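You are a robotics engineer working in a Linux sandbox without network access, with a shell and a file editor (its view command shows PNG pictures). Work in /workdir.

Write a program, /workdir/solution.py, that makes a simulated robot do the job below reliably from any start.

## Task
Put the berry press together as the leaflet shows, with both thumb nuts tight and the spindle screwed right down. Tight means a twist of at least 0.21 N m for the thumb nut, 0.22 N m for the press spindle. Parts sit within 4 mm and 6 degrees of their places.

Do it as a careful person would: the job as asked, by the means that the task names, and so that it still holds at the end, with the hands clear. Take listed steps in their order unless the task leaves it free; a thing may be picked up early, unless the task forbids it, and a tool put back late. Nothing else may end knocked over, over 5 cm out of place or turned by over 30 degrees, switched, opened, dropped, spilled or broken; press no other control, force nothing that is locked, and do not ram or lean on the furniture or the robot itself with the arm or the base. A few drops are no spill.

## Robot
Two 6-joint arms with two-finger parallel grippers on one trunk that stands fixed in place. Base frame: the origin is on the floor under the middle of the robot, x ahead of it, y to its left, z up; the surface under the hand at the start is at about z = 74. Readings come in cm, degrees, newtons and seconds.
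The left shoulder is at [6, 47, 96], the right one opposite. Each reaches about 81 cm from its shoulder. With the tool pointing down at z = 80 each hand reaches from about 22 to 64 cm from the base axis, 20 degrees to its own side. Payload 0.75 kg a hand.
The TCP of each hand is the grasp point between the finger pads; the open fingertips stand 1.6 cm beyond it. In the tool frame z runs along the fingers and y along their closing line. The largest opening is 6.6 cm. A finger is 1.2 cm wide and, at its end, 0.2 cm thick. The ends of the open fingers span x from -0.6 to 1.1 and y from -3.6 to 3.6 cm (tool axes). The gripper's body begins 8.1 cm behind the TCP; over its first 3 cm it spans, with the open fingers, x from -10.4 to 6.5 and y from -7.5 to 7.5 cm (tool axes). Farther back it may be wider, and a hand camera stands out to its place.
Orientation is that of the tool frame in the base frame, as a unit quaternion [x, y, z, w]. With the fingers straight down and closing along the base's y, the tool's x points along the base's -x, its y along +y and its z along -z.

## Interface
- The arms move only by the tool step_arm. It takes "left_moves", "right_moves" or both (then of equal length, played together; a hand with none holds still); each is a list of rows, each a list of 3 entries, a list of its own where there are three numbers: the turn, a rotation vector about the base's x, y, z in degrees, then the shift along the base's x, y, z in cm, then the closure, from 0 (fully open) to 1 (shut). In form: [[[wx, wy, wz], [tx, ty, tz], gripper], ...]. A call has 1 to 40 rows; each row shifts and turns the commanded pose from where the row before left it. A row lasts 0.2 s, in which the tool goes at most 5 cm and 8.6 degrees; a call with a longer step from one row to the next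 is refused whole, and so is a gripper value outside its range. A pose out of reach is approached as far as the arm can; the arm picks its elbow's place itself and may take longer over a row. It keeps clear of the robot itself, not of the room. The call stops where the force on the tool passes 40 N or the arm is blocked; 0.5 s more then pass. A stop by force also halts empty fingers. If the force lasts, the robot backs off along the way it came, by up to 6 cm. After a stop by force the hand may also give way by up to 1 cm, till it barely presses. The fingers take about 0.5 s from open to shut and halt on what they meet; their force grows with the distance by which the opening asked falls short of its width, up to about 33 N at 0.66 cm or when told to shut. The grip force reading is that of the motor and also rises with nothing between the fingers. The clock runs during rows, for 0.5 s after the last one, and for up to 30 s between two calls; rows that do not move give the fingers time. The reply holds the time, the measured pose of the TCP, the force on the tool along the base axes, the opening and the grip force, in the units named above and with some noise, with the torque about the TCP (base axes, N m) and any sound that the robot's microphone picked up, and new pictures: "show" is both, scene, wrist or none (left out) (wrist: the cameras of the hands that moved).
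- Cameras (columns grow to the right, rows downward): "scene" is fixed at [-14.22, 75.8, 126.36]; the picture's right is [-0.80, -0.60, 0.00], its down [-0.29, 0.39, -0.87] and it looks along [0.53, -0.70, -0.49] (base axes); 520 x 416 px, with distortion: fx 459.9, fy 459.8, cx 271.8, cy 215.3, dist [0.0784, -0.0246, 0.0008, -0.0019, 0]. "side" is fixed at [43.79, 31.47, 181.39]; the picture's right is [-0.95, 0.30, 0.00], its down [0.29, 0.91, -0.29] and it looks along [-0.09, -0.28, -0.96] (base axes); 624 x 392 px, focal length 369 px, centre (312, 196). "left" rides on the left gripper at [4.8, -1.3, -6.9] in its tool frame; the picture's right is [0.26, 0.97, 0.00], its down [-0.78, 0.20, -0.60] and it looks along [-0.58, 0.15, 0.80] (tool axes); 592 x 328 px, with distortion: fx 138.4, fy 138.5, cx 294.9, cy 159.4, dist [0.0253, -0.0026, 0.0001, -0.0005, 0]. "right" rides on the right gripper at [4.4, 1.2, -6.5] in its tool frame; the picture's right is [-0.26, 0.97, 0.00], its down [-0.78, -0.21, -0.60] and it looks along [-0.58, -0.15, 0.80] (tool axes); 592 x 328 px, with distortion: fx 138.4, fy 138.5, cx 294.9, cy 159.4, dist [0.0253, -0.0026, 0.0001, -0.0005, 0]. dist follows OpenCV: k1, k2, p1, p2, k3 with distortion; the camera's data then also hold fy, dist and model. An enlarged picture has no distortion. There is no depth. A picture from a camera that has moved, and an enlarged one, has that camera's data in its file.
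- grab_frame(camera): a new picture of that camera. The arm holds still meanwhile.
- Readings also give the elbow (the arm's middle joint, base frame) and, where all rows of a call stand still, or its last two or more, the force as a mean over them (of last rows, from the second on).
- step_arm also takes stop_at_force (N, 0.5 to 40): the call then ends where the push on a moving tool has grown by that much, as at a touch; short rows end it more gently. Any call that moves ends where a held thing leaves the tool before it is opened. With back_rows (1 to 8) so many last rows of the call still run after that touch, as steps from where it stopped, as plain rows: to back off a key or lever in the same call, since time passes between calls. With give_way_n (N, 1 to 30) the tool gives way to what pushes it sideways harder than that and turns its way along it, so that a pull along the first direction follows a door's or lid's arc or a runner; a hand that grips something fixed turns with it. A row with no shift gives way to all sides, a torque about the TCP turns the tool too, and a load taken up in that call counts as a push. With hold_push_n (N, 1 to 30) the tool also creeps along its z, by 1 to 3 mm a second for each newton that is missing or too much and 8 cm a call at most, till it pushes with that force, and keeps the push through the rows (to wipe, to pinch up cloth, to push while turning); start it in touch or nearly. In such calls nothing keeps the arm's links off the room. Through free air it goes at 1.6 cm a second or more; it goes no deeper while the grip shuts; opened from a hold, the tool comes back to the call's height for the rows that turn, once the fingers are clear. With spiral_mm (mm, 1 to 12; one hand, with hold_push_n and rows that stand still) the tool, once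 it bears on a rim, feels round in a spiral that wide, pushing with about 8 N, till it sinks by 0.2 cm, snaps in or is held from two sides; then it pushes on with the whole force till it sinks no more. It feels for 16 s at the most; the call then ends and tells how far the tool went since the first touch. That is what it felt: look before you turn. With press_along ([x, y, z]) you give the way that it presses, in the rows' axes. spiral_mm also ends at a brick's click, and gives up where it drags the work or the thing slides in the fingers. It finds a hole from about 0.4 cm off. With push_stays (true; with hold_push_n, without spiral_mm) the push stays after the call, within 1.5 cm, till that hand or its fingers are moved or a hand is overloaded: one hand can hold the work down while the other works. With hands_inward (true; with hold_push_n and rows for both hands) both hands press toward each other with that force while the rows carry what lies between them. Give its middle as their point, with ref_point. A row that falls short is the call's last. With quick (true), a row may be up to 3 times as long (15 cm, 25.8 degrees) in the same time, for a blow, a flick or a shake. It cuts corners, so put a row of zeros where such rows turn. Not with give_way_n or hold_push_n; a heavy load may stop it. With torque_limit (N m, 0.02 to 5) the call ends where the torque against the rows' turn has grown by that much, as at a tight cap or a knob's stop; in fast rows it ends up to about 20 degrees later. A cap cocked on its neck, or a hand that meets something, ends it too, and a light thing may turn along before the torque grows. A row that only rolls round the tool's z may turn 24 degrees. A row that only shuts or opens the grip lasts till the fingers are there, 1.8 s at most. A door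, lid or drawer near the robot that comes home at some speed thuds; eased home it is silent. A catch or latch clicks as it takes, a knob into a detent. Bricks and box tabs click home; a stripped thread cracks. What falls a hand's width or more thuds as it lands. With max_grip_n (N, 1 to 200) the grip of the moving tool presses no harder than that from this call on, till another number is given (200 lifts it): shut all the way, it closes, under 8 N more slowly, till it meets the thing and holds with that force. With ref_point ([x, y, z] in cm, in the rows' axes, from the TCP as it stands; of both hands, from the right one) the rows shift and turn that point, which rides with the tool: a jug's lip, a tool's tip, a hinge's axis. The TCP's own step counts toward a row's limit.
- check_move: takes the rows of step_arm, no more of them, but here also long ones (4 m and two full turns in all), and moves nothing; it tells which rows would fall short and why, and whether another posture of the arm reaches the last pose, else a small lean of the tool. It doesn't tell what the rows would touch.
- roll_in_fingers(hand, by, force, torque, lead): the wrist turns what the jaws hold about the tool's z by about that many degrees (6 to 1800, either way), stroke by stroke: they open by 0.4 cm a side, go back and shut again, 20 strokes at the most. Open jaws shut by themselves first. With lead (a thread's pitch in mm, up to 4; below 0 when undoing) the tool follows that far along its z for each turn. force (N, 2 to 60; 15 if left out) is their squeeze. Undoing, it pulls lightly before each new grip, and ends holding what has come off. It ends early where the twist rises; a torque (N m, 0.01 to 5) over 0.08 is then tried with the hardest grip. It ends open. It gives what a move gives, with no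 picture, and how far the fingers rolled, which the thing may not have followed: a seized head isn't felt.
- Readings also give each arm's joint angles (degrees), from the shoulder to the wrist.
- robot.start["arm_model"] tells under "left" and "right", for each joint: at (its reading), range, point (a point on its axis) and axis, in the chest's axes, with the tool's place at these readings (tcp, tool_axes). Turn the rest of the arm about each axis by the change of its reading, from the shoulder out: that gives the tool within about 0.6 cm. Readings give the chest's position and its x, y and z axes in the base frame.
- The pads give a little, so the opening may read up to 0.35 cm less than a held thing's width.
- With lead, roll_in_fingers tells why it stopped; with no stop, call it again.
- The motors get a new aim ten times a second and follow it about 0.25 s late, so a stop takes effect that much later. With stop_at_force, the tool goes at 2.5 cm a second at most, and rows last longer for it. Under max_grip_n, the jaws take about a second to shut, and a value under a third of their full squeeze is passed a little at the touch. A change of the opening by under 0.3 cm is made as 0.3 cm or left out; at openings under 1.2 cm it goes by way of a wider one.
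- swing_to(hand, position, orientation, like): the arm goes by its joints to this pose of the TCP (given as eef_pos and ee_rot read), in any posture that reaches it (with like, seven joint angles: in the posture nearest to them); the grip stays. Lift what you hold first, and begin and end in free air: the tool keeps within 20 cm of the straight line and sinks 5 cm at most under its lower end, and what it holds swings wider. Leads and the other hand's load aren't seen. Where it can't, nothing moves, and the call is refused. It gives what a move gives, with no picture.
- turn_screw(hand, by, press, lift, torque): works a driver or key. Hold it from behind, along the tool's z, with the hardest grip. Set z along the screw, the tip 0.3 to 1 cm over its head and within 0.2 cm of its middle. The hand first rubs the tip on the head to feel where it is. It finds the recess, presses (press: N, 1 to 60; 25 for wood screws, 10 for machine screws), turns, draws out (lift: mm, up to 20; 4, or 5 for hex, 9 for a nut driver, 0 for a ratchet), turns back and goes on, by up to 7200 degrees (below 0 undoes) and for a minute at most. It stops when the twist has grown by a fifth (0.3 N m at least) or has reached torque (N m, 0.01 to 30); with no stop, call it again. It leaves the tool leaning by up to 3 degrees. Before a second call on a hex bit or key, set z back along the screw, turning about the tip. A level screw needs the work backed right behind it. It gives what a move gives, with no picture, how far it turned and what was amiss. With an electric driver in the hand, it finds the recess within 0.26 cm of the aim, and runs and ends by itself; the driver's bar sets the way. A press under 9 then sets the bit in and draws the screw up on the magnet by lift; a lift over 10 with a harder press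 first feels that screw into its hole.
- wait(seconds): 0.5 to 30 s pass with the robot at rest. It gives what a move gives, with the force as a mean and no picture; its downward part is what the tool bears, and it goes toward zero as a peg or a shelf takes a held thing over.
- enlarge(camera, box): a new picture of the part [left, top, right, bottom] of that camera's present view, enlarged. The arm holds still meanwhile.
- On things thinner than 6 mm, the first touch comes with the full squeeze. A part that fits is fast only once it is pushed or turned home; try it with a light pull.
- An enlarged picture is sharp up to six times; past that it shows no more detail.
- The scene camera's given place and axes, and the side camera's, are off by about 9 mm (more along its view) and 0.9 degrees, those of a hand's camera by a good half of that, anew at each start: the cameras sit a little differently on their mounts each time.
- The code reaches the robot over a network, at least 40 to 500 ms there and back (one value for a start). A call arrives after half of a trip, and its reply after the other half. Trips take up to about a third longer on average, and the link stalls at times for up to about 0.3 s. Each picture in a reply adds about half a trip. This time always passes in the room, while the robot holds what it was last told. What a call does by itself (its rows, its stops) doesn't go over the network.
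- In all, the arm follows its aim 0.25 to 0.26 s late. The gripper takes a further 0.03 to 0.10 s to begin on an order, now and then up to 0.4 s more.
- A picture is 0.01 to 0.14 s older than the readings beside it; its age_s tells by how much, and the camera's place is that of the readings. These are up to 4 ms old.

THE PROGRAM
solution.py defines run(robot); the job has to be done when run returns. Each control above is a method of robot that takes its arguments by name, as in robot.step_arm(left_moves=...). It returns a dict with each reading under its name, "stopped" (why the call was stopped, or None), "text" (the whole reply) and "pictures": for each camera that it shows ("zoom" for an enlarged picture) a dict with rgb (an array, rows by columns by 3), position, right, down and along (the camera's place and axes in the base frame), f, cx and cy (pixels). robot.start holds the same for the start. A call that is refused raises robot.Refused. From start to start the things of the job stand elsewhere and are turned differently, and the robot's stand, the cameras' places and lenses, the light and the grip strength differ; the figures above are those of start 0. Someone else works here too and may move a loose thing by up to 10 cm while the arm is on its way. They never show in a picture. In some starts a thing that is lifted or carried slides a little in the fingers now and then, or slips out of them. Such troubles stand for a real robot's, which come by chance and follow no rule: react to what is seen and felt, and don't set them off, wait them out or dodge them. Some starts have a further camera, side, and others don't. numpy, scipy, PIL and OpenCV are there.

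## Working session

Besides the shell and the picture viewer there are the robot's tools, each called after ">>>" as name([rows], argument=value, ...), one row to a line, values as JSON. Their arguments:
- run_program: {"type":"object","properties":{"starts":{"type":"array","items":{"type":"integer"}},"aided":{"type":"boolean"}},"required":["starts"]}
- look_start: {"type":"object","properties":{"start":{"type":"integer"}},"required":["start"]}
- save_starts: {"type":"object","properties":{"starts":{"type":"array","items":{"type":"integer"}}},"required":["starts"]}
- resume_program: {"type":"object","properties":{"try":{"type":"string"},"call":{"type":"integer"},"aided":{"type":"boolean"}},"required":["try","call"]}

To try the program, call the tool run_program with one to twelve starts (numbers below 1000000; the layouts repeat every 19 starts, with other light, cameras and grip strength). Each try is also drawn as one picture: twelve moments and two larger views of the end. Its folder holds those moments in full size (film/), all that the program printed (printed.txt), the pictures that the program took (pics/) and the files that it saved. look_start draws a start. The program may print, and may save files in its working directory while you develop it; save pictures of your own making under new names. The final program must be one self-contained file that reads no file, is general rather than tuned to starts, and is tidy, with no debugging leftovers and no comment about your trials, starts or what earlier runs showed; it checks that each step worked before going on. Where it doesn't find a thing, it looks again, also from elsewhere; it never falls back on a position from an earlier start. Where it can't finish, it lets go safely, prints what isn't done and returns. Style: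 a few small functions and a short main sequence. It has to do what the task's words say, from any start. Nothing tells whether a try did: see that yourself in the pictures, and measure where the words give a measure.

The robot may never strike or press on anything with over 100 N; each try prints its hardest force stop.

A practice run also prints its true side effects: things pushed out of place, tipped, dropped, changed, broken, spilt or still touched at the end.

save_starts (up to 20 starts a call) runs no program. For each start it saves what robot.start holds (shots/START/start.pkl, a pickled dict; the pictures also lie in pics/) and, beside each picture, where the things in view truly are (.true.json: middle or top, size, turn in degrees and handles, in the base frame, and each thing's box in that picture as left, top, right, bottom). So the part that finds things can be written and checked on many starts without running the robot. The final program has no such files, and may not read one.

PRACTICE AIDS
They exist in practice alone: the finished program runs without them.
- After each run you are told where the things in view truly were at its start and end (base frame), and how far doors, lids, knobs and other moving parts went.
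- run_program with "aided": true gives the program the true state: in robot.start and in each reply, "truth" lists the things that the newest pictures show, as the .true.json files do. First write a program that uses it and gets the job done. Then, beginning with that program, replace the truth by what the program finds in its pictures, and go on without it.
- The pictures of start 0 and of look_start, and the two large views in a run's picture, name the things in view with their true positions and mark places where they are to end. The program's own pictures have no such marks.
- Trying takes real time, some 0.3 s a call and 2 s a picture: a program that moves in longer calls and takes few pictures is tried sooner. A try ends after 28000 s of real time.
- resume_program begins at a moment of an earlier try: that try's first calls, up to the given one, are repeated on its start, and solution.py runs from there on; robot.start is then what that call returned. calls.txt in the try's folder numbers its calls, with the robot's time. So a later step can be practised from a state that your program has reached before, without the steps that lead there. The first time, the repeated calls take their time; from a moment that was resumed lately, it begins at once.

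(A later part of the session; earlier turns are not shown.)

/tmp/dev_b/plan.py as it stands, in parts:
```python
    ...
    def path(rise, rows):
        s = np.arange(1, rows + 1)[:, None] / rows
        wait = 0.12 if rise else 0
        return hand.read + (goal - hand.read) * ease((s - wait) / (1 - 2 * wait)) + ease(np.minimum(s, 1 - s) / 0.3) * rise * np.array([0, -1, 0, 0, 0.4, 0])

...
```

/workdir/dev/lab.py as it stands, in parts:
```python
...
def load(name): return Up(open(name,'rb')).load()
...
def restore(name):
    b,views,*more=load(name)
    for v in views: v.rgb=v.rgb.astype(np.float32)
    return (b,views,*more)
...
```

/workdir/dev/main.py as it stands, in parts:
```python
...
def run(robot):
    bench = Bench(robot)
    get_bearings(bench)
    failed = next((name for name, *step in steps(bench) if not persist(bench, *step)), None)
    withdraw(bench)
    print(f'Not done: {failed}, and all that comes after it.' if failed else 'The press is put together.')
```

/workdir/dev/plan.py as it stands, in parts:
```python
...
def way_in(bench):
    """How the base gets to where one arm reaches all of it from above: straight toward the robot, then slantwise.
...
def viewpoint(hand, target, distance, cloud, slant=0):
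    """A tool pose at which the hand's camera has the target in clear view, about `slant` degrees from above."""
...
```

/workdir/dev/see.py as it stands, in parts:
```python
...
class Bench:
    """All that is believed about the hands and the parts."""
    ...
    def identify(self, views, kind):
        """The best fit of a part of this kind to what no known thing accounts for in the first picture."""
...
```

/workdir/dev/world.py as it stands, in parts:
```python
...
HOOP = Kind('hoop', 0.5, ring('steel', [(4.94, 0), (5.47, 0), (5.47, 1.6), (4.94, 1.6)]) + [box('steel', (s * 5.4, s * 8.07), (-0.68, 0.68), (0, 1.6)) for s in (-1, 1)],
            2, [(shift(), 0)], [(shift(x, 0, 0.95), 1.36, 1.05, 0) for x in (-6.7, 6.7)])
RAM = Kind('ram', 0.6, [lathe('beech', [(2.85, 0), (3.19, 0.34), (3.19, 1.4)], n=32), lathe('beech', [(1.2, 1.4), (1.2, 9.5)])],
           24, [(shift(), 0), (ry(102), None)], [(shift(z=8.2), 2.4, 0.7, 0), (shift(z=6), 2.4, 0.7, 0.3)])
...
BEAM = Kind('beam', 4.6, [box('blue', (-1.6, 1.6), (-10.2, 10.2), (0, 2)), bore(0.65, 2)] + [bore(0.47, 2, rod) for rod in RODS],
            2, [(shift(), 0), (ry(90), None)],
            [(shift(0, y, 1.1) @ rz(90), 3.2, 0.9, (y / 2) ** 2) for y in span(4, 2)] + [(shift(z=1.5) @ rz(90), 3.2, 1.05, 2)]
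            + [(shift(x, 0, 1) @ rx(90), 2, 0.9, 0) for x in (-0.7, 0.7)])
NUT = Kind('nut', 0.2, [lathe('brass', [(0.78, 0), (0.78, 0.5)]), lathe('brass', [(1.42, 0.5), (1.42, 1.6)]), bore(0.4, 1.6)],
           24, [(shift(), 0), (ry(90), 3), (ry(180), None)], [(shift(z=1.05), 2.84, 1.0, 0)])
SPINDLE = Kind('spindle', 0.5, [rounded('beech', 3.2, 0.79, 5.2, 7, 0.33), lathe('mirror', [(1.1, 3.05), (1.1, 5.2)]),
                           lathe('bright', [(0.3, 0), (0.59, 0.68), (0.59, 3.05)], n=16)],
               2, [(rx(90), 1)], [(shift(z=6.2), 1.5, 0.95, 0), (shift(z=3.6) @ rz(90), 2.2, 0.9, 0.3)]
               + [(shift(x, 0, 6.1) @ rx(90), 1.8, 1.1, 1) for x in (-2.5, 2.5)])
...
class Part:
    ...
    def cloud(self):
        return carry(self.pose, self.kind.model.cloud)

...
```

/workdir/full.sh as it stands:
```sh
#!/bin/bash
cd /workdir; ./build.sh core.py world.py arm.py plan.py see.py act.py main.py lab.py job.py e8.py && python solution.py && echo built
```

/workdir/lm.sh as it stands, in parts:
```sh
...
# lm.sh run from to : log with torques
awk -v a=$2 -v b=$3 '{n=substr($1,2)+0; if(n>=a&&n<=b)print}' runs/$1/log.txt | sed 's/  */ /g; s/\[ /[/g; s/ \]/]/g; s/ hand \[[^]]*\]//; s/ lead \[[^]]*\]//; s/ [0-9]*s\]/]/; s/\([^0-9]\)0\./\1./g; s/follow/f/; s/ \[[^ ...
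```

>>> run_program(starts=[19,21,23,24,25,26,28,30,31,35,36,37], aided=true)

```text
start 19: the program ran to its end; ended at 2339 s after 1174 calls; force stops 0; side effects: none; picture: runs/034_start19/film.png
truly, at the start (base frame, cm): oak stave middle [37.5, 24.0, 79.3], turned -90.0 degrees; oak stave middle [37.5, 29.5, 79.3], turned -90.0 degrees; oak stave middle [37.5, 35.0, 79.3], turned -90.0 degrees; oak stave middle [37.5, 40.5, 79.3], turned -90.0 degrees; oak stave middle [44.5, 24.0, 79.3], turned -90.0 degrees; oak stave middle [44.5, 29.5, 79.3], turned -90.0 degrees; oak stave middle [44.5, 35.0, 79.3], turned -90.0 degrees; oak stave middle [44.5, 40.5, 79.3], turned -90.0 degrees; basket hoop middle [40.5, -13.5, 76.0], turned -90.0 degrees; press ram middle [40.2, -27.6, 79.9], turned -151.0 degrees; press beam middle [28.0, 40.2, 76.2], turned -112.0 degrees; hollow post middle [52.5, 27.0, 80.7], turned -90.0 degrees; hollow post middle [52.5, 35.0, 80.7], turned -90.0 degrees; thumb nut middle [26.5, -15.8, 76.0], turned -111.0 degrees; thumb nut middle [31.1, -23.9, 76.0], turned 178.0 degrees; press spindle middle [54.0, -20.5, 76.3], turned -4.0 degrees
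truly, at the end (base frame, cm): oak stave middle [41.1, 4.4, 81.3], turned -136.0 degrees; oak stave middle [47.5, 4.2, 81.3], turned 134.0 degrees; oak stave middle [48.9, 7.4, 81.3], turned 179.0 degrees; oak stave middle [39.9, 7.6, 81.3], turned 179.0 degrees; oak stave middle [41.3, 10.7, 81.3], turned 134.0 degrees; oak stave middle [47.7, 10.6, 81.3], turned -137.0 degrees; oak stave middle [44.5, 12.0, 81.3], turned 89.0 degrees; oak stave middle [44.3, 3.0, 81.3], turned -91.0 degrees; basket hoop middle [44.4, 7.5, 84.4], turned 89.0 degrees; press ram middle [44.3, 7.6, 81.9], turned -32.0 degrees; press beam middle [44.5, 7.4, 89.2], turned 89.0 degrees; hollow post middle [44.3, -1.2, 82.7], turned -99.0 degrees; hollow post middle [44.7, 16.0, 82.7], turned -144.0 degrees; thumb nut middle [44.2, -1.2, 91.0], turned 157.0 degrees; thumb nut middle [44.7, 16.0, 91.0], turned 100.0 degrees; press spindle middle [44.5, 7.4, 90.7], turned 86.0 degrees
Trying again: the spindle lies otherwise than planned
left: None

start 21: the program ran to its end; ended at 2670 s after 1432 calls; force stops 5, the hardest at 40 N; side effects: none; picture: runs/034_start21/film.png
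truly, at the start (base frame, cm): oak stave middle [42.5, 9.0, 79.3], turned -90.0 degrees; oak stave middle [42.5, 14.5, 79.3], turned -90.0 degrees; oak stave middle [42.5, 20.0, 79.3], turned -90.0 degrees; oak stave middle [42.5, 25.5, 79.3], turned -90.0 degrees; oak stave middle [49.5, 9.0, 79.3], turned -90.0 degrees; oak stave middle [49.5, 14.5, 79.3], turned -90.0 degrees; oak stave middle [49.5, 20.0, 79.3], turned -90.0 degrees; oak stave middle [49.5, 25.5, 79.3], turned -90.0 degrees; basket hoop middle [45.5, -28.5, 76.0], turned -90.0 degrees; press ram middle [40.8, -49.0, 79.5], turned -100.0 degrees; press beam middle [33.1, 11.7, 76.2], turned -81.0 degrees; hollow post middle [57.5, 12.0, 80.7], turned -90.0 degrees; hollow post middle [57.5, 20.0, 80.7], turned -90.0 degrees; thumb nut middle [29.9, -26.4, 75.1], turned -56.0 degrees; thumb nut middle [38.1, -39.9, 76.0], turned 164.0 degrees; press spindle middle [57.2, -38.2, 76.3], turned 89.0 degrees
truly, at the end (base frame, cm): oak stave middle [48.3, -13.5, 81.3], turned 90.0 degrees; oak stave middle [45.2, -5.8, 81.3], turned 135.0 degrees; oak stave middle [43.9, -9.0, 81.3], turned 180.0 degrees; oak stave middle [48.4, -4.5, 81.3], turned 90.0 degrees; oak stave middle [45.2, -12.2, 81.3], turned -135.0 degrees; oak stave middle [51.5, -12.2, 81.3], turned 135.0 degrees; oak stave middle [51.5, -5.9, 81.3], turned -135.0 degrees; oak stave middle [52.9, -9.0, 81.3], turned 180.0 degrees; basket hoop middle [48.4, -9.0, 84.4], turned -90.0 degrees; press ram middle [48.4, -9.0, 81.9], turned 18.0 degrees; press beam middle [48.3, -8.9, 89.2], turned -91.0 degrees; hollow post middle [48.5, -0.4, 82.7], turned -114.0 degrees; hollow post middle [48.3, -17.6, 82.7], turned -95.0 degrees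; thumb nut middle [48.4, -0.4, 91.0], turned 98.0 degrees; thumb nut middle [48.3, -17.6, 91.0], turned 64.0 degrees; press spindle middle [48.3, -8.9, 90.7], turned 61.0 degrees
Trying again: stopped in row 6 (right hand): the force on the tool passed its limit at 40 N (the readings are from after the stop); the commanded pose is now the measured one
Trying again: stopped in row 7 (right hand): the force on the tool passed its limit at 40 N (the readings are from after the stop); the commanded pose is now the measured one
Trying again: stopped in row 5 (right hand): the force on the tool passed its limit at 40 N (the readings are from after the stop); the commanded pose is now the measured one
Trying again: stopped in row 3 (right hand): the force on the tool passed its limit at 40 N (the readings are from after the stop); the commanded pose is now the measured one
Trying again: stopped in row 3 (right hand): the force on the tool passed its limit at 40 N (the readings are from after the stop); the commanded pose is now the measured one
Trying again: the nut is not where it was
left: None

start 23: the program ran to its end; ended at 3299 s after 1395 calls; force stops 0; side effects: none; picture: runs/034_start23/film.png
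truly, at the start (base frame, cm): oak stave middle [32.5, 19.0, 79.3], turned -90.0 degrees; oak stave middle [32.5, 24.5, 79.3], turned -90.0 degrees; oak stave middle [32.5, 30.0, 79.3], turned -90.0 degrees; oak stave middle [32.5, 35.5, 79.3], turned -90.0 degrees; oak stave middle [39.5, 19.0, 79.3], turned -90.0 degrees; oak stave middle [39.5, 24.5, 79.3], turned -90.0 degrees; oak stave middle [39.5, 30.0, 79.3], turned -90.0 degrees; oak stave middle [39.5, 35.5, 79.3], turned -90.0 degrees; basket hoop middle [35.5, -18.5, 76.0], turned -90.0 degrees; press ram middle [34.0, -32.8, 79.9], turned -143.0 degrees; press beam middle [22.6, 25.9, 76.2], turned 100.0 degrees; hollow post middle [47.5, 22.0, 80.7], turned -90.0 degrees; hollow post middle [47.5, 30.0, 80.7], turned -90.0 degrees; thumb nut middle [19.7, -15.2, 75.3], turned -91.0 degrees; thumb nut middle [21.1, -30.3, 76.0], turned -13.0 degrees; press spindle middle [45.0, -31.0, 78.9], turned -90.0 degrees
truly, at the end (base frame, cm): oak stave middle [37.8, 0.8, 81.3], turned -86.0 degrees; oak stave middle [41.9, 5.6, 81.3], turned -176.0 degrees; oak stave middle [34.5, 1.8, 81.3], turned -130.0 degrees; oak stave middle [34.1, 8.1, 81.3], turned 140.0 degrees; oak stave middle [33.0, 4.9, 81.3], turned -176.0 degrees; oak stave middle [40.4, 8.7, 81.3], turned -131.0 degrees; oak stave middle [37.1, 9.7, 81.3], turned 94.0 degrees; oak stave middle [40.9, 2.3, 81.3], turned -41.0 degrees; basket hoop middle [37.4, 5.3, 84.4], turned 94.0 degrees; press ram middle [37.4, 5.4, 81.9], turned -35.0 degrees; press beam middle [37.5, 5.2, 89.2], turned 94.0 degrees; hollow post middle [38.2, -3.4, 82.7], turned -166.0 degrees; hollow post middle [36.9, 13.8, 82.7], turned -135.0 degrees; thumb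 nut middle [36.8, 13.8, 91.0], turned 43.0 degrees; thumb nut middle [38.1, -3.3, 91.0], turned 99.0 degrees; press spindle middle [37.5, 5.2, 90.7], turned 67.0 degrees
Trying again: the beam has slid in the fingers
Trying again: the fingers missed the nut
Trying again: the fingers missed the nut
Trying again: the fingers missed the nut
Trying again: the fingers missed the nut
Trying again: the fingers missed the nut
Trying again: the fingers missed the nut
Trying again: the fingers missed the nut
Trying again: the nut slipped out of the fingers
Trying again: the fingers missed the nut
Trying again: the fingers missed the nut
Trying again: the fingers missed the nut
Trying again: the fingers missed the nut
Trying again: the fingers missed the nut
Trying again: the fingers missed the base
Trying again: the fingers missed the base
Trying again: the fingers missed the base
Trying again: the fingers missed the base
Trying again: the fingers missed the base
Trying again: the fingers missed the base
Trying again: the fingers missed the base
Trying again: the fingers missed the base
left: pushing the base back to its place

start 24: the program ran to its end; ended at 2386 s after 1130 calls; force stops 0; side effects: none; picture: runs/034_start24/film.png
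truly, at the start (base frame, cm): oak stave middle [32.5, 19.0, 79.3], turned -90.0 degrees; oak stave middle [32.5, 24.5, 79.3], turned -90.0 degrees; oak stave middle [32.5, 30.0, 79.3], turned -90.0 degrees; oak stave middle [32.5, 35.5, 79.3], turned -90.0 degrees; oak stave middle [39.5, 19.0, 79.3], turned -90.0 degrees; oak stave middle [39.5, 24.5, 79.3], turned -90.0 degrees; oak stave middle [39.5, 30.0, 79.3], turned -90.0 degrees; oak stave middle [39.5, 35.5, 79.3], turned -90.0 degrees; basket hoop middle [35.5, -18.5, 76.0], turned -90.0 degrees; press ram middle [28.6, -36.7, 79.9], turned 64.0 degrees; press beam middle [27.6, 31.7, 76.2], turned 95.0 degrees; hollow post middle [47.5, 22.0, 80.7], turned -90.0 degrees; hollow post middle [47.5, 30.0, 80.7], turned -90.0 degrees; thumb nut middle [19.4, -17.1, 75.3], turned 81.0 degrees; thumb nut middle [27.4, -27.4, 76.0], turned -18.0 degrees; press spindle middle [40.6, -26.9, 76.3], turned 36.0 degrees
truly, at the end (base frame, cm): oak stave middle [41.3, 0.9, 81.3], turned -45.0 degrees; oak stave middle [41.2, 7.2, 81.3], turned -135.0 degrees; oak stave middle [35.0, 0.9, 81.3], turned -135.0 degrees; oak stave middle [38.1, -0.4, 81.3], turned 90.0 degrees; oak stave middle [33.6, 4.1, 81.3], turned 0.0 degrees; oak stave middle [38.1, 8.5, 81.3], turned -90.0 degrees; oak stave middle [42.6, 4.1, 81.3], turned 180.0 degrees; oak stave middle [34.8, 7.2, 81.3], turned 135.0 degrees; basket hoop middle [38.1, 4.1, 84.4], turned 90.0 degrees; press ram middle [38.1, 4.2, 81.9], turned 170.0 degrees; press beam middle [38.1, 4.1, 89.2], turned 90.0 degrees; hollow post middle [38.1, -4.5, 82.7], turned -171.0 degrees; hollow post middle [38.1, 12.6, 82.7], turned -142.0 degrees; thumb nut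 middle [38.1, 12.7, 91.0], turned -141.0 degrees; thumb nut middle [38.1, -4.5, 91.0], turned -110.0 degrees; press spindle middle [38.1, 4.1, 90.7], turned 93.0 degrees
Trying again: the nut is not where it was
Trying again: the nut has slid in the fingers
left: None

start 25: the program ran to its end; ended at 1785 s after 837 calls; force stops 0; side effects: none; picture: runs/034_start25/film.png
truly, at the start (base frame, cm): oak stave middle [47.5, 14.0, 79.3], turned -90.0 degrees; oak stave middle [47.5, 19.5, 79.3], turned -90.0 degrees; oak stave middle [47.5, 25.0, 79.3], turned -90.0 degrees; oak stave middle [47.5, 30.5, 79.3], turned -90.0 degrees; oak stave middle [54.5, 14.0, 79.3], turned -90.0 degrees; oak stave middle [54.5, 19.5, 79.3], turned -90.0 degrees; oak stave middle [54.5, 25.0, 79.3], turned -90.0 degrees; oak stave middle [54.5, 30.5, 79.3], turned -90.0 degrees; basket hoop middle [44.6, -44.2, 75.7], turned 82.0 degrees; press ram middle [36.8, -7.1, 79.9], turned 176.0 degrees; press beam middle [37.0, 30.7, 76.2], turned 105.0 degrees; hollow post middle [62.5, 17.0, 80.7], turned -90.0 degrees; hollow post middle [62.5, 25.0, 80.7], turned -90.0 degrees; thumb nut middle [34.9, -20.5, 75.0], turned 155.0 degrees; thumb nut middle [45.6, -31.9, 76.0], turned -95.0 degrees; press spindle middle [60.0, -36.0, 78.9], turned -90.0 degrees
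truly, at the end (base frame, cm): oak stave middle [46.6, -6.9, 81.3], turned 91.0 degrees; oak stave middle [46.7, -15.8, 81.3], turned 91.0 degrees; oak stave middle [51.2, -11.3, 81.3], turned -179.0 degrees; oak stave middle [43.5, -8.2, 81.3], turned 136.0 degrees; oak stave middle [43.6, -14.5, 81.3], turned -134.0 degrees; oak stave middle [42.2, -11.4, 81.3], turned -179.0 degrees; oak stave middle [49.8, -8.1, 81.3], turned -134.0 degrees; oak stave middle [49.9, -14.5, 81.3], turned 135.0 degrees; basket hoop middle [46.7, -11.4, 84.4], turned -90.0 degrees; press ram middle [46.8, -11.3, 81.9], turned -180.0 degrees; press beam middle [33.3, 2.9, 75.0], turned 90.0 degrees; hollow post middle [46.6, -2.8, 82.7], turned -127.0 degrees; hollow post middle [46.8, -20.0, 82.7], turned -82.0 degrees; thumb nut middle [34.9, -20.5, 75.0], turned 156.0 degrees; thumb nut middle [45.6, -32.0, 76.0], turned -95.0 degrees; press spindle middle [60.0, -36.1, 78.9], turned -90.0 degrees
Trying again: the stave has slid in the fingers
Trying again: the stave has slid in the fingers
Trying again: the stave has slid in the fingers
Trying again: the stave has slid in the fingers
Trying again: the beam lies otherwise than planned
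Trying again: no grasp is found for the beam
Trying again: no grasp is found for the beam
Trying again: no grasp is found for the beam
Trying again: no grasp is found for the beam
Trying again: no grasp is found for the beam
Trying again: no grasp is found for the beam
Trying again: no grasp is found for the beam
left: fitting a beam

start 26: the program ran to its end; ended at 2439 s after 1228 calls; force stops 0; side effects: none; picture: runs/034_start26/film.png
truly, at the start (base frame, cm): oak stave middle [37.5, 24.0, 79.3], turned -90.0 degrees; oak stave middle [37.5, 29.5, 79.3], turned -90.0 degrees; oak stave middle [37.5, 35.0, 79.3], turned -90.0 degrees; oak stave middle [37.5, 40.5, 79.3], turned -90.0 degrees; oak stave middle [44.5, 24.0, 79.3], turned -90.0 degrees; oak stave middle [44.5, 29.5, 79.3], turned -90.0 degrees; oak stave middle [44.5, 35.0, 79.3], turned -90.0 degrees; oak stave middle [44.5, 40.5, 79.3], turned -90.0 degrees; basket hoop middle [40.5, -13.5, 76.0], turned -90.0 degrees; press ram middle [27.3, -34.0, 79.5], turned -119.0 degrees; press beam middle [34.8, 47.0, 75.9], turned 172.0 degrees; hollow post middle [52.5, 27.0, 80.7], turned -90.0 degrees; hollow post middle [52.5, 35.0, 80.7], turned -90.0 degrees; thumb nut middle [28.9, -8.5, 76.0], turned -132.0 degrees; thumb nut middle [32.3, -22.9, 76.0], turned 45.0 degrees; press spindle middle [51.7, -23.7, 76.3], turned -147.0 degrees
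truly, at the end (base frame, cm): oak stave middle [46.9, 11.3, 81.3], turned 43.0 degrees; oak stave middle [40.6, 11.6, 81.3], turned -47.0 degrees; oak stave middle [40.4, 5.2, 81.3], turned -137.0 degrees; oak stave middle [43.5, 3.8, 81.3], turned 88.0 degrees; oak stave middle [39.2, 8.4, 81.3], turned -2.0 degrees; oak stave middle [46.7, 5.0, 81.3], turned -47.0 degrees; oak stave middle [43.8, 12.8, 81.3], turned -92.0 degrees; oak stave middle [48.1, 8.2, 81.3], turned 178.0 degrees; basket hoop middle [43.7, 8.2, 84.4], turned 88.0 degrees; press ram middle [43.7, 8.4, 81.9], turned 1.0 degrees; press beam middle [43.7, 8.2, 89.2], turned -92.0 degrees; hollow post middle [43.4, -0.3, 82.7], turned -70.0 degrees; hollow post middle [43.9, 16.8, 82.7], turned -145.0 degrees; thumb nut middle [43.3, -0.3, 91.0], turned 126.0 degrees; thumb nut middle [43.9, 16.9, 91.0], turned 166.0 degrees; press spindle middle [43.7, 8.2, 90.7], turned 118.0 degrees
left: None

start 28: the simulator could not run this start; take another

start 30: the program ran to its end; ended at 924 s after 498 calls; force stops 0; side effects: none; picture: runs/034_start30/film.png
truly, at the start (base frame, cm): oak stave middle [37.5, 19.0, 79.3], turned -90.0 degrees; oak stave middle [37.5, 24.5, 79.3], turned -90.0 degrees; oak stave middle [37.5, 30.0, 79.3], turned -90.0 degrees; oak stave middle [37.5, 35.5, 79.3], turned -90.0 degrees; oak stave middle [44.5, 19.0, 79.3], turned -90.0 degrees; oak stave middle [44.5, 24.5, 79.3], turned -90.0 degrees; oak stave middle [44.5, 30.0, 79.3], turned -90.0 degrees; oak stave middle [44.5, 35.5, 79.3], turned -90.0 degrees; basket hoop middle [40.5, -18.5, 76.0], turned -90.0 degrees; press ram middle [43.6, -39.8, 79.3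], turned 76.0 degrees; press beam middle [37.2, 42.1, 75.7], turned 180.0 degrees; hollow post middle [52.5, 22.0, 80.7], turned -90.0 degrees; hollow post middle [52.5, 30.0, 80.7], turned -90.0 degrees; thumb nut middle [26.3, -25.3, 76.0], turned -100.0 degrees; thumb nut middle [31.9, -31.0, 76.0], turned -141.0 degrees; press spindle middle [50.0, -31.0, 78.9], turned -90.0 degrees
truly, at the end (base frame, cm): oak stave middle [35.4, 5.5, 81.3], turned -179.0 degrees; oak stave middle [36.6, 8.8, 81.3], turned -45.0 degrees; oak stave middle [36.7, 2.4, 81.3], turned -134.0 degrees; oak stave middle [39.9, 1.1, 81.3], turned 91.0 degrees; oak stave middle [43.0, 2.4, 81.3], turned -44.0 degrees; oak stave middle [39.8, 10.1, 81.3], turned -89.0 degrees; oak stave middle [43.0, 8.8, 81.3], turned -134.0 degrees; oak stave middle [44.4, 5.6, 81.3], turned -179.0 degrees; basket hoop middle [39.8, 5.7, 84.4], turned 91.0 degrees; press ram middle [39.9, 5.8, 81.9], turned -129.0 degrees; press beam middle [37.2, 42.1, 75.7], turned -180.0 degrees; hollow post middle [40.0, -3.0, 82.7], turned -126.0 degrees; hollow post middle [39.8, 14.2, 82.7], turned -142.0 degrees; thumb nut middle [26.3, -25.3, 76.0], turned -100.0 degrees; thumb nut middle [31.9, -31.0, 76.0], turned -141.0 degrees; press spindle middle [50.0, -31.0, 78.9], turned -90.0 degrees
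Trying again: no grasp is found for the beam
Trying again: no grasp is found for the beam
Trying again: no grasp is found for the beam
Trying again: no grasp is found for the beam
Trying again: no grasp is found for the beam
Trying again: no grasp is found for the beam
Trying again: no grasp is found for the beam
Trying again: no grasp is found for the beam
left: fitting a beam

start 31: the simulator could not run this start; take another

start 35: the simulator could not run this start; take another

start 36: the simulator could not run this start; take another

start 37: the program ran to its end; ended at 1230 s after 666 calls; force stops 0; side effects: none; picture: runs/034_start37/film.png
truly, at the start (base frame, cm): oak stave middle [37.5, 9.0, 79.3], turned -90.0 degrees; oak stave middle [37.5, 14.5, 79.3], turned -90.0 degrees; oak stave middle [37.5, 20.0, 79.3], turned -90.0 degrees; oak stave middle [37.5, 25.5, 79.3], turned -90.0 degrees; oak stave middle [44.5, 9.0, 79.3], turned -90.0 degrees; oak stave middle [44.5, 14.5, 79.3], turned -90.0 degrees; oak stave middle [44.5, 20.0, 79.3], turned -90.0 degrees; oak stave middle [44.5, 25.5, 79.3], turned -90.0 degrees; basket hoop middle [40.5, -28.5, 76.0], turned -90.0 degrees; press ram middle [26.4, -44.5, 79.9], turned 178.0 degrees; press beam middle [23.2, 21.9, 75.6], turned -87.0 degrees; hollow post middle [52.5, 12.0, 80.7], turned -90.0 degrees; hollow post middle [52.5, 20.0, 80.7], turned -90.0 degrees; thumb nut middle [24.9, -32.4, 75.1], turned 59.0 degrees; thumb nut middle [33.2, -42.3, 76.0], turned 30.0 degrees; press spindle middle [46.8, -39.6, 76.3], turned 169.0 degrees
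truly, at the end (base frame, cm): oak stave middle [46.6, -12.8, 81.3], turned 135.0 degrees; oak stave middle [40.3, -12.8, 81.3], turned 45.0 degrees; oak stave middle [38.9, -9.6, 81.3], turned 180.0 degrees; oak stave middle [43.4, -5.2, 81.3], turned 90.0 degrees; oak stave middle [43.4, -14.1, 81.3], turned 90.0 degrees; oak stave middle [46.6, -6.4, 81.3], turned -135.0 degrees; oak stave middle [47.9, -9.6, 81.3], turned -180.0 degrees; oak stave middle [40.2, -6.5, 81.3], turned 135.0 degrees; basket hoop middle [43.5, -9.5, 84.4], turned -90.0 degrees; press ram middle [43.6, -9.6, 81.9], turned 132.0 degrees; press beam middle [23.2, 21.9, 75.6], turned -87.0 degrees; hollow post middle [43.4, -1.1, 82.7], turned -142.0 degrees; hollow post middle [43.4, -18.2, 82.7], turned -82.0 degrees; thumb nut middle [24.9, -32.4, 75.0], turned 59.0 degrees; thumb nut middle [33.2, -42.3, 76.0], turned 30.0 degrees; press spindle middle [46.7, -39.6, 76.3], turned 169.0 degrees
Trying again: the stave is not where it was
Trying again: no grasp is found for the beam
Trying again: no grasp is found for the beam
Trying again: no grasp is found for the beam
Trying again: no grasp is found for the beam
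Trying again: no grasp is found for the beam
Trying again: no grasp is found for the beam
Trying again: no grasp is found for the beam
Trying again: no grasp is found for the beam
left: fitting a beam
```

```bash
cd /workdir; ls -d runs/034*; for r in runs/034*; do echo "$r $(tail -1 $r/log.txt 2>/dev/null | cut -c1-100) $(grep DONE $r/log.txt | tail -1) $(stat -c '%y' $r/log.txt | cut -c12-19)"; done
```

```text
runs/034_start19
runs/034_start21
runs/034_start23
runs/034_start24
runs/034_start25
runs/034_start26
runs/034_start28
runs/034_start30
runs/034_start31
runs/034_start35
runs/034_start36
runs/034_start37
runs/034_start19 [1174 2339s] RSS 466 [1173 2328s] DONE slide_base  mishaps 0 cpu 300 04:35:06
runs/034_start21 [1432 2670s] RSS 541 [1431 2658s] DONE slide_base  mishaps 0 cpu 383 04:42:50
runs/034_start23 [1395 3299s] RSS 369 [1295 3084s] DONE tighten spindle mishaps 0 cpu 347 04:50:01
runs/034_start24 [1130 2386s] RSS 354 [1129 2381s] DONE slide_base  mishaps 0 cpu 316 04:36:35
runs/034_start25 [837 1785s] RSS 447 [798 1685s] DONE fill post mishaps 0 cpu 272 04:14:09
runs/034_start26 [1228 2439s] RSS 545 [1227 2434s] DONE slide_base  mishaps 0 cpu 348 04:38:10
runs/034_start28 [34 46s] identify ram q0.88 [  8.4  -37.88   4.73] lean 0 true-est [ 0.    0.08 -0.03] tilt 0 yaw 12  03:16:14
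runs/034_start30 [498 923s] RSS 540 [497 899s] DONE fill post mishaps 0 cpu 184 03:55:24
runs/034_start31 [28 42s] look r b0.63 q0.00 hand [ 0.17 -0.14 -0.02  0.15  0.07 -0.06] base [ 0.07 -0.05  0.09]  03:16:20
runs/034_start35 [25 26s] identify ram q0.27 [-26.15 -25.2    1.93] lean 111 true-est [22.15 -7.8   2.77] tilt 0 yaw   03:16:06
runs/034_start36 [34 45s] identify ram q0.52 [-13.11 -41.08   4.39] lean 21 true-est [ 0.01 -0.02 -0.09] tilt 21 yaw   03:16:12
runs/034_start37 [666 1230s] RSS 632 [665 1204s] DONE fill post mishaps 0 cpu 245 04:02:09
```

```bash
dmesg 2>/dev/null | tail -8 | cut -c1-220; cd /workdir/dev; cat > /tmp/mem.py <<'P'
import sys,resource,tracemalloc; sys.path.insert(0,'/workdir/dev')
rs=lambda t:print(t,resource.getrusage(0).ru_maxrss//1024,'MB', 'traced peak',tracemalloc.get_traced_memory()[1]>>20) or tracemalloc.reset_peak()
from lab import *
tracemalloc.start(); rs('import')
class F: start=pickle.load(open('/workdir/shots/3/start.pkl','rb'))
b=Bench(F); rs('bench')
b,v,i=restore('/workdir/runs/034_start19/st/0021.pkl'); 
for k in (HOOP,BEAM,RAM,SPINDLE,NUT): b.identify(v[-1:],k); rs(k.name)
print(len(v[-1].maps))
h=b.hands[0]; viewpoint(h,(0,0,0),30,b.cloud()); rs('viewpoint')
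way_in(b); rs('way_in')
P
python /tmp/mem.py
```

```text
import 81 MB traced peak 0
bench 183 MB traced peak 77
hoop 183 MB traced peak 42
beam 183 MB traced peak 62
ram 183 MB traced peak 75
spindle 190 MB traced peak 89
nut 190 MB traced peak 83
405
viewpoint 190 MB traced peak 86
way_in 190 MB traced peak 77
```

```bash
cd /workdir; for s in 21 23; do echo == $s; grep -E "PLAN|DONE|FAILED|MISHAP|STOPPED|SOUND|FORGET|identify" runs/034_start$s/log.txt | sed 's/  */ /g; s/\[ /[/g; s/ \]/]/g' | awk '/beam/ && /PLAN/ {f=1} f' | cut -c1-150; done
```

```text
== 21
[711 1222s] PLAN beam [-16.9 19.68 1.04] right 3.2 tilt 30>30 to [-5.35 -3.04 13.07] [33. 38. 76. 34. 52. -70.]
[724 1246s] STOPPED stopped in row 6 (right hand): the force on the tool passed its limit at 40 N (the readings are from after the stop); the commande
[725 1248s] MISHAP stopped in row 6 (right hand): the force on the tool passed its limit at 40 N (the readings are from after the stop); the commanded
[726 1250s] STOPPED stopped in row 7 (right hand): the force on the tool passed its limit at 40 N (the readings are from after the stop); the commande
[727 1251s] MISHAP stopped in row 7 (right hand): the force on the tool passed its limit at 40 N (the readings are from after the stop); the commanded
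[728 1253s] STOPPED stopped in row 5 (right hand): the force on the tool passed its limit at 40 N (the readings are from after the stop); the commande
[729 1254s] MISHAP stopped in row 5 (right hand): the force on the tool passed its limit at 40 N (the readings are from after the stop); the commanded
[730 1256s] STOPPED stopped in row 3 (right hand): the force on the tool passed its limit at 40 N (the readings are from after the stop); the commande
[731 1258s] MISHAP stopped in row 3 (right hand): the force on the tool passed its limit at 40 N (the readings are from after the stop); the commanded
[732 1259s] STOPPED stopped in row 3 (right hand): the force on the tool passed its limit at 40 N (the readings are from after the stop); the commande
[733 1260s] MISHAP stopped in row 3 (right hand): the force on the tool passed its limit at 40 N (the readings are from after the stop); the commanded
[754 1285s] PLAN beam [-15.86 12.36 1.16] right 3.2 tilt 15>15 to [-5.31 -3.04 13.07] [38. 42. 65. 16. 63. -54.]
[792 1336s] DONE fill beam mishaps 5 cpu 255
[792 1336s] PLAN nut [-20.06 -18.47 0.03] right 2.84 tilt 2>22 to [-5.26 5.58 15.86] [55. 52. 45. -17. 71. -117.]
[835 1399s] DONE fill nut mishaps 0 cpu 266
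[1038 1827s] STOPPED stopped in row 9 (right hand): the torque grew by the amount asked; the commanded pose is now the measured one
[1050 1846s] STOPPED stopped in row 6 (right hand): the torque grew by the amount asked; the commanded pose is now the measured one
[1053 1851s] DONE tighten nut mishaps 0 cpu 296
[1053 1851s] PLAN nut [-11.89 -31.52 0.67] right 2.84 tilt 4>15 to [-5.99 -11.21 15.9] [33. 48. 50. 8. 96. 24.]
[1057 1856s] FORGET nut [-11.97 -32.03 1.2] true-est [0.07 0.13 -0.4] tilt 0 yaw 164.0
[1057 1856s] MISHAP the nut is not where it was
[1063 1866s] identify nut q0.60 [-11.91 -31.86 1.01] lean 6 true-est [0.01 -0.04 -0.21] tilt 0 yaw 164.0
[1063 1866s] PLAN nut [-11.91 -31.86 1.01] right 2.84 tilt 10>15 to [-6.03 -10.97 15.9] [33. 48. 50. 8. 96. 24.]
[1092 1912s] DONE fill nut mishaps 1 cpu 314
[1189 2178s] STOPPED stopped in row 10 (right hand): the torque grew by the amount asked; the commanded pose is now the measured one
[1200 2195s] STOPPED stopped in row 4 (right hand): the torque grew by the amount asked; the commanded pose is now the measured one
[1203 2199s] DONE tighten nut mishaps 0 cpu 335
[1203 2199s] PLAN spindle [7.3 -30.03 1.02] right 1.8 tilt 3>0 to [-18. -22. 1.1] [24. 34. 110. 2. 36. 116.]
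[1234 2248s] PLAN spindle [-14.51 -22.23 1.26] right 2.2 tilt 22>67 to [-5.56 -2.63 13.68] [64. 54. 62. -64. 86. 119.]
[1265 2296s] DONE fill spindle mishaps 0 cpu 354
[1394 2603s] STOPPED stopped in row 4 (right hand): the torque grew by the amount asked; the commanded pose is now the measured one
[1405 2618s] STOPPED stopped in row 4 (right hand): the torque grew by the amount asked; the commanded pose is now the measured one
[1408 2623s] DONE tighten spindle mishaps 0 cpu 379
[1408 2623s] PLAN base [-7. -2.54 8.29] right 0.0 tilt 22>22 to [-1.12 -0.52 0.08] [45. 43. 95. -12. 21. -151.]
[1431 2658s] DONE slide_base mishaps 0 cpu 383
== 23
[563 1234s] PLAN beam [-17.43 23.86 1.01] left 3.2 tilt 0>0 to [-3.11 2.91 13.05] [-55. 50. 52. 2. 79. 34.]
[579 1269s] MISHAP the beam has slid in the fingers
[610 1329s] DONE fill beam mishaps 1 cpu 210
[610 1329s] PLAN nut [-18.92 -32.33 0.92] right 2.84 tilt 8>7 to [-3.15 -5.69 15.87] [49. 48. 48. 12. 84. 92.]
[623 1362s] MISHAP the fingers missed the nut
[625 1367s] PLAN nut [-18.84 -32.47 0.79] right 2.84 tilt 7>7 to [-3.15 -5.69 15.87] [49. 49. 48. 12. 84. 92.]
[638 1389s] MISHAP the fingers missed the nut
[640 1393s] PLAN nut [-18.85 -32.44 0.8] right 2.84 tilt 8>8 to [-3.15 -5.69 15.87] [54. 44. 55. 2. 75. 23.]
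[653 1419s] MISHAP the fingers missed the nut
[655 1423s] PLAN nut [-18.89 -32.5 0.77] right 2.84 tilt 7>7 to [-3.15 -5.69 15.87] [49. 48. 48. 12. 84. 91.]
[665 1444s] MISHAP the fingers missed the nut
[667 1448s] PLAN nut [-18.85 -32.48 0.78] right 2.84 tilt 8>8 to [-3.15 -5.68 15.87] [54. 44. 55. 2. 76. 23.]
[680 1474s] MISHAP the fingers missed the nut
[682 1478s] PLAN nut [-18.88 -32.52 0.77] right 2.84 tilt 15>15 to [-3.15 -5.68 15.87] [55. 39. 64. -3. 65. 26.]
[695 1499s] MISHAP the fingers missed the nut
[697 1504s] PLAN nut [-18.89 -32.47 0.78] right 2.84 tilt 8>8 to [-3.15 -5.68 15.87] [54. 44. 55. 1. 76. 23.]
[710 1526s] MISHAP the fingers missed the nut
[712 1530s] PLAN nut [-18.89 -32.46 0.79] right 2.84 tilt 23>22 to [-3.15 -5.68 15.87] [44. 48. 51. 27. 83. 83.]
[740 1580s] DONE fill nut mishaps 7 cpu 227
[841 1912s] STOPPED stopped in row 14 (right hand): the held thing left the tool; the commanded pose is now the measured one
[842 1914s] MISHAP the nut slipped out of the fingers
[842 1914s] FORGET nut [-1.6 -7.71 15.99] true-est [-0.5 2.11 -0.19] tilt 0 yaw 97.0
[850 1922s] identify nut q0.28 [1.34 -6.52 1.42] lean 92 true-est [-3.44 0.92 14.38] tilt 0 yaw 97.0
[862 1965s] STOPPED stopped in row 8 (right hand): the torque grew by the amount asked; the commanded pose is now the measured one
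[874 1992s] STOPPED stopped in row 9 (right hand): the torque grew by the amount asked; the commanded pose is now the measured one
[877 1998s] DONE tighten nut mishaps 1 cpu 257
[877 1998s] PLAN nut [-20.27 -17.04 0.23] right 2.84 tilt 2>0 to [-10. -28. 1.43] [39. 30. 115. 5. 36. -23.]
[890 2027s] MISHAP the fingers missed the nut
[892 2031s] PLAN nut [-20.29 -17.07 0.24] right 2.84 tilt 0>0 to [-10. -28. 1.43] [39. 30. 114. 5. 37. -23.]
[905 2059s] MISHAP the fingers missed the nut
[907 2063s] PLAN nut [-20.32 -17.03 0.27] right 2.84 tilt 8>7 to [-10. -28. 1.43] [37. 28. 119. 18. 29. -66.]
[917 2085s] MISHAP the fingers missed the nut
[919 2089s] PLAN nut [-20.3 -17. 0.27] right 2.84 tilt 7>8 to [-10. -28. 1.43] [36. 29. 118. 19. 34. -98.]
[932 2117s] MISHAP the fingers missed the nut
[934 2121s] PLAN nut [-20.47 -15.86 0.17] right 2.84 tilt 1>0 to [-10. -28. 1.43] [39. 30. 115. 5. 36. -23.]
[954 2158s] MISHAP the fingers missed the nut
[956 2162s] PLAN nut [-20.44 -16.05 0.29] right 2.84 tilt 24>23 to [-10. -28. 1.43] [27. 28. 126. 59. 25. 66.]
[983 2215s] PLAN nut [-9.77 -27.16 1.44] right 2.84 tilt 31>60 to [-2.85 11.61 15.84] [74. 63. 41. -58. 57. -96.]
[1016 2288s] DONE fill nut mishaps 5 cpu 299
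[1114 2602s] STOPPED stopped in row 15 (left hand): the torque grew by the amount asked; the commanded pose is now the measured one
[1125 2626s] STOPPED stopped in row 7 (left hand): the torque grew by the amount asked; the commanded pose is now the measured one
[1128 2632s] DONE tighten nut mishaps 0 cpu 316
[1128 2632s] PLAN spindle [4.99 -33.02 3.79] right 1.5 tilt 22>22 to [-2.59 3.28 13.65] [56. 49. 43. 8. 66. -11.]
[1161 2698s] DONE fill spindle mishaps 0 cpu 323
[1281 3052s] STOPPED stopped in row 18 (left hand): the torque grew by the amount asked; the commanded pose is now the measured one
[1292 3078s] STOPPED stopped in row 4 (left hand): the torque grew by the amount asked; the commanded pose is now the measured one
[1295 3084s] DONE tighten spindle mishaps 0 cpu 347
[1295 3084s] PLAN base [-3.96 3.18 8.25] left 0.0 tilt 38>38 to [-0. 0. 0.05] [-69. 46. 98. 70. 35. 104.]
[1307 3113s] MISHAP the fingers missed the base
[1309 3119s] PLAN base [-3.94 3.14 8.23] left 0.0 tilt 38>38 to [-0. 0. 0.03] [-69. 46. 98. 70. 34. 104.]
[1319 3137s] MISHAP the fingers missed the base
[1321 3142s] PLAN base [-3.94 3.15 8.23] left 0.0 tilt 38>38 to [-0. 0. 0.03] [-69. 46. 98. 70. 34. 104.]
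[1331 3161s] MISHAP the fingers missed the base
[1333 3166s] PLAN base [-3.95 3.15 8.23] left 0.0 tilt 38>38 to [-0. 0. 0.03] [-69. 46. 98. 70. 34. 104.]
[1343 3186s] MISHAP the fingers missed the base
[1345 3191s] PLAN base [-3.94 3.16 8.23] left 0.0 tilt 38>38 to [-0. 0. 0.03] [-69. 46. 98. 70. 34. 104.]
[1356 3213s] MISHAP the fingers missed the base
[1358 3218s] PLAN base [-3.95 3.15 8.23] left 0.0 tilt 38>38 to [-0. 0. 0.03] [-69. 46. 98. 70. 34. 104.]
[1368 3236s] MISHAP the fingers missed the base
[1370 3242s] PLAN base [-3.95 3.16 8.23] left 0.0 tilt 38>38 to [-0. 0. 0.03] [-69. 46. 98. 70. 34. 104.]
[1380 3260s] MISHAP the fingers missed the base
[1382 3266s] PLAN base [-3.95 3.15 8.23] left 0.0 tilt 38>38 to [-0. 0. 0.03] [-69. 46. 98. 70. 35. 104.]
[1392 3284s] MISHAP the fingers missed the base
[1392 3284s] FAILED slide_base mishaps 8 cpu 361
```

```bash
cd /workdir; awk '{n=substr($1,2)+0; if(n>=610&&n<=640 || n>=712 && n<=726 || n>=1295&&n<=1308)print}' runs/034_start23/log.txt | grep -v send | sed 's/  */ /g; s/\[ /[/g; s/ \]/]/g; s/ M \[[^]]*\]//; s/ lead \[[^]]*\]//' | cut -c1-190; grep -E "^ *(62[0-4])\b" runs/034_start23/calls.txt | cut -c1-400
```

```text
[610 1329s] look l b0.66 q0.91 hand [0.04 -0.12 0.15 -0.4 0.03 -0.05] beam [0.07 -0.1 -0.01 0.04 0.17 0.02] at [-3.03 2.82 14.04] lean 0.1 true-est [0.03 0.08 -0.04] tilt 0 yaw 90.0 base [-3
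[610 1329s] DONE fill beam mishaps 1 cpu 210
[610 1329s] CHECKPOINT
[610 1329s] PLAN nut [-18.92 -32.33 0.92] right 2.84 tilt 8>7 to [-3.15 -5.69 15.87] [49. 48. 48. 12. 84. 92.]
[611 1340s] follow 18 miss [-0.01 0.04 0.86 0.21 -0.73 0.24] F [7.7 -0.5 4.8]
[612 1344s] follow 16 miss [0.11 0.13 -0.14 -0.2 -0.02 -0.13] F [0.8 0.6 4.2]
[613 1346s] open 3.64 -> 3.68 F0.1 [-0.07 0.04 -0.03 0.01 -0.01 -0.14]
[616 1346s] look r b0.56 q0.78 hand [0.24 -0.05 0.03 0.25 -0.24 -0.17] nut [0.1 -0.13 -0.14 0.41 -0.69 0.02] at [-18.84 -32.47 0.79] lean 1.0 true-est [-0.06 0.17 0.01] tilt 0 yaw -13.0 base
[617 1352s] follow 1 miss [0.24 0.25 0.31 0.27 -0.3 -0.1] F [1.3 -0.1 4.]
[618 1354s] follow 1 miss [0.1 0.18 0.22 0.24 -0.18 0.02] F [1.4 1.1 3.]
[619 1355s] follow 4 miss [0.08 0.22 2.51 0.03 -0.11 0.11] F [-0.6 0.5 4.1]
[620 1357s] follow 4 miss [0.02 0.27 2.69 0.17 -0.19 0.09] F [-0.3 -0.4 3.2]
[621 1359s] follow 4 miss [0.11 0.28 2.91 0.5 -0.41 0.29] F [1. -0.6 4.9]
[622 1361s] follow 4 miss [0.04 0.25 2.92 0.49 -0.17 0.02] F [-0.1 0.9 3.9]
[623 1362s] open 0.00 -> 0.0 F23.1 [0.2 0.16 -0.39 0.45 -0.51 0.17]
[623 1362s] MISHAP the fingers missed the nut
[624 1364s] open 3.64 -> 3.6 F0.2 [-0.01 0.14 2.11 0.03 -0.02 -0.02]
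[625 1367s] follow 4 miss [0.04 0.38 2.39 0.61 -0.43 -0.04] F [0.9 0.5 -6.6]
[625 1367s] PLAN nut [-18.84 -32.47 0.79] right 2.84 tilt 7>7 to [-3.15 -5.69 15.87] [49. 49. 48. 12. 84. 92.]
[626 1370s] follow 6 miss [-0.06 0.02 0.65 -0.29 0.13 0.34] F [1. 0.8 3.9]
[629 1370s] look r b0.57 q0.83 hand [-0.13 0.07 -0.07 0.08 0.02 0.11] nut [-0.02 0.03 0.01 0.07 0.06 0.] at [-18.85 -32.44 0.8] lean 1.0 true-est [-0.05 0.14 0.] tilt 0 yaw -13.0 base [-3.08
[630 1375s] follow 2 miss [-0.09 0.03 2.25 -0.23 -0.08 0.43] F [0.6 1.2 4.1]
[631 1377s] follow 2 miss [-0.08 0.12 2.03 -0.13 -0.15 0.47] F [0. 0.7 3.5]
[632 1378s] follow 2 miss [-0.14 -0.02 1.97 -0.19 -0.06 0.32] F [2.2 2.7 1.3]
[633 1380s] follow 2 miss [-0.05 -0.02 1.91 -0.04 -0.09 0.07] F [-0.8 0.4 5.]
[634 1382s] follow 6 miss [-0.08 -0.03 4.85 0.09 -0.15 -0.05] F [0.9 1.6 4.6]
[635 1384s] follow 7 miss [0.1 0.04 4.49 0.44 -0.58 -0.03] F [1. 0.8 4.6]
[636 1386s] follow 6 miss [-0.08 0.08 4.77 0.51 -0.68 0.56] F [0.5 1. 4.6]
[637 1387s] follow 6 miss [0.06 0.2 4.39 0.65 -1. 0.28] F [0.2 0.6 5.]
[638 1389s] open 0.00 -> 3.6 F0.1 [-0.01 -0.01 -0.27 0.05 0.2 0.02]
[638 1389s] MISHAP the fingers missed the nut
[639 1391s] open 3.64 -> 3.64 F0.1 [0.05 -0. -0. 0.09 0.07 0.09]
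[640 1393s] follow 4 miss [0.24 0.16 0.03 0.5 -0.49 0.04] F [0.6 0.6 -6.5]
[640 1393s] PLAN nut [-18.85 -32.44 0.8] right 2.84 tilt 8>8 to [-3.15 -5.69 15.87] [54. 44. 55. 2. 75. 23.]
[712 1530s] follow 4 miss [0.13 0.22 -0.01 0.35 -0.21 0.03] F [0.3 0.3 -6.5]
[712 1530s] PLAN nut [-18.89 -32.46 0.79] right 2.84 tilt 23>22 to [-3.15 -5.68 15.87] [44. 48. 51. 27. 83. 83.]
[713 1536s] follow 19 miss [0.06 0.14 -0.1 0.39 -0.99 0.08] F [-5. -3.7 1.6]
[714 1536s] pin right q0.31 [-0.09 -0.17 0.08 -0.23 0.07 0.19]
[716 1536s] pin base q0.00 [0. 0. 0. 0. 0. 0.]
[716 1536s] look r b0.31 q0.93 hand [-0.01 -0.16 -0.01 -0.12 0.13 0.29] nut [0.02 -0.02 -0.01 0.05 -0.01 -0.] at [-18.87 -32.48 0.78] lean 0.4 true-est [-0.03 0.18 0.02] tilt 0 yaw -13.0 bas
[717 1541s] follow 1 miss [-0.08 -0.13 0.05 -0.14 0.38 -0.1] F [-4.1 -3.4 3.1]
[718 1544s] follow 4 miss [-0.01 -0.14 0.01 -0.02 0.33 0.08] F [1.1 1. 4.]
[719 1546s] open 0.00 -> 2.8 F28.9 [-0.02 0.05 -0.02 0. -0. 0.]
[720 1548s] follow 3 miss [0.05 -0.01 -0.14 -0.1 0.35 0.01] F [-0.8 -0.3 -7.2] foot [-18.8 -32.54 1.84]
[721 1553s] follow 16 miss [-0.23 -0.33 -0.48 -0.06 0.13 0.29] F [-10.3 -9.6 -3.4] foot [-3.39 -6.02 19.99]
[724 1553s] look r b0.60 q0.82 hand [-0.19 0.3 0.12 0.2 0.31 0.17] nut [-0.19 0.28 0.04 -0.17 0.01 0.17] at [-3.58 -5.73 20.83] lean 0.3 true-est [-0.02 0.03 -0.13] tilt 0 yaw -86.0 base [-3
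[725 1559s] follow 2 miss [-0.15 -0.04 -0.16 -0.57 0.77 0.07] F [0.9 0.8 3.1] foot [-3.31 -5.77 17.41]
[1295 3084s] follow 4 miss [0.03 -0. 1.04 -0.93 -0.64 1.39] F [0.6 -1.6 -5.5]
[1295 3084s] TURNED 3.3740924922048166
[1295 3084s] DONE tighten spindle mishaps 0 cpu 347
[1295 3084s] CHECKPOINT
[1295 3084s] PLAN base [-3.96 3.18 8.25] left 0.0 tilt 38>38 to [-0. 0. 0.05] [-69. 46. 98. 70. 35. 104.]
[1296 3086s] open 0.80 -> 0.84 F0.0 [-0.02 0.03 0.08 0.07 -0.08 0.48]
[1298 3098s] follow 46 miss [-0.13 0.11 0.15 -0.04 0.23 0.59] F [0.1 -2. 3.6]
[1301 3098s] look l b0.66 q0.72 hand [-0.18 -0.07 0.03 0.45 0.1 -0.31] base [0.01 -0.03 -0.03 0.04 0.04 -0.04] at [-3.94 3.14 8.23] lean 0.1 base [-2.55 3.24 4.31]
[1302 3104s] follow 1 miss [-0.1 -0.14 0.06 -0.19 0.06 -0.19] F [-0.9 -0.5 3.2]
[1303 3106s] follow 11 miss [-1.39 -1.68 4.42 -0.63 -0.12 -0.41] F [-0.7 -3. 2.9]
[1304 3108s] follow 7 miss [-1.47 -1.54 4.28 -0.78 0.07 -0.15] F [-1.5 0.6 2.6]
[1305 3110s] follow 6 miss [-1.54 -1.5 4.22 -0.74 0.41 -0.16] F [-0.4 -2.6 3.6]
[1306 3112s] follow 6 miss [-1.51 -1.44 4.12 -0.57 0.38 -0.31] F [-1. -1.1 3.5]
[1307 3113s] open 0.00 -> 0.84 F0.0 [-0.01 0.02 -0.03 0. -0. 0.]
[1307 3113s] MISHAP the fingers missed the base
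[1308 3115s] open 0.84 -> 0.9 F0.1 [0.02 0.05 -0.05 0.19 0.15 0.05]
620 1357.0 s step_arm
621 1358.8 s step_arm
622 1360.8 s step_arm
623 1362.5 s step_arm
624 1364.3 s step_arm
```

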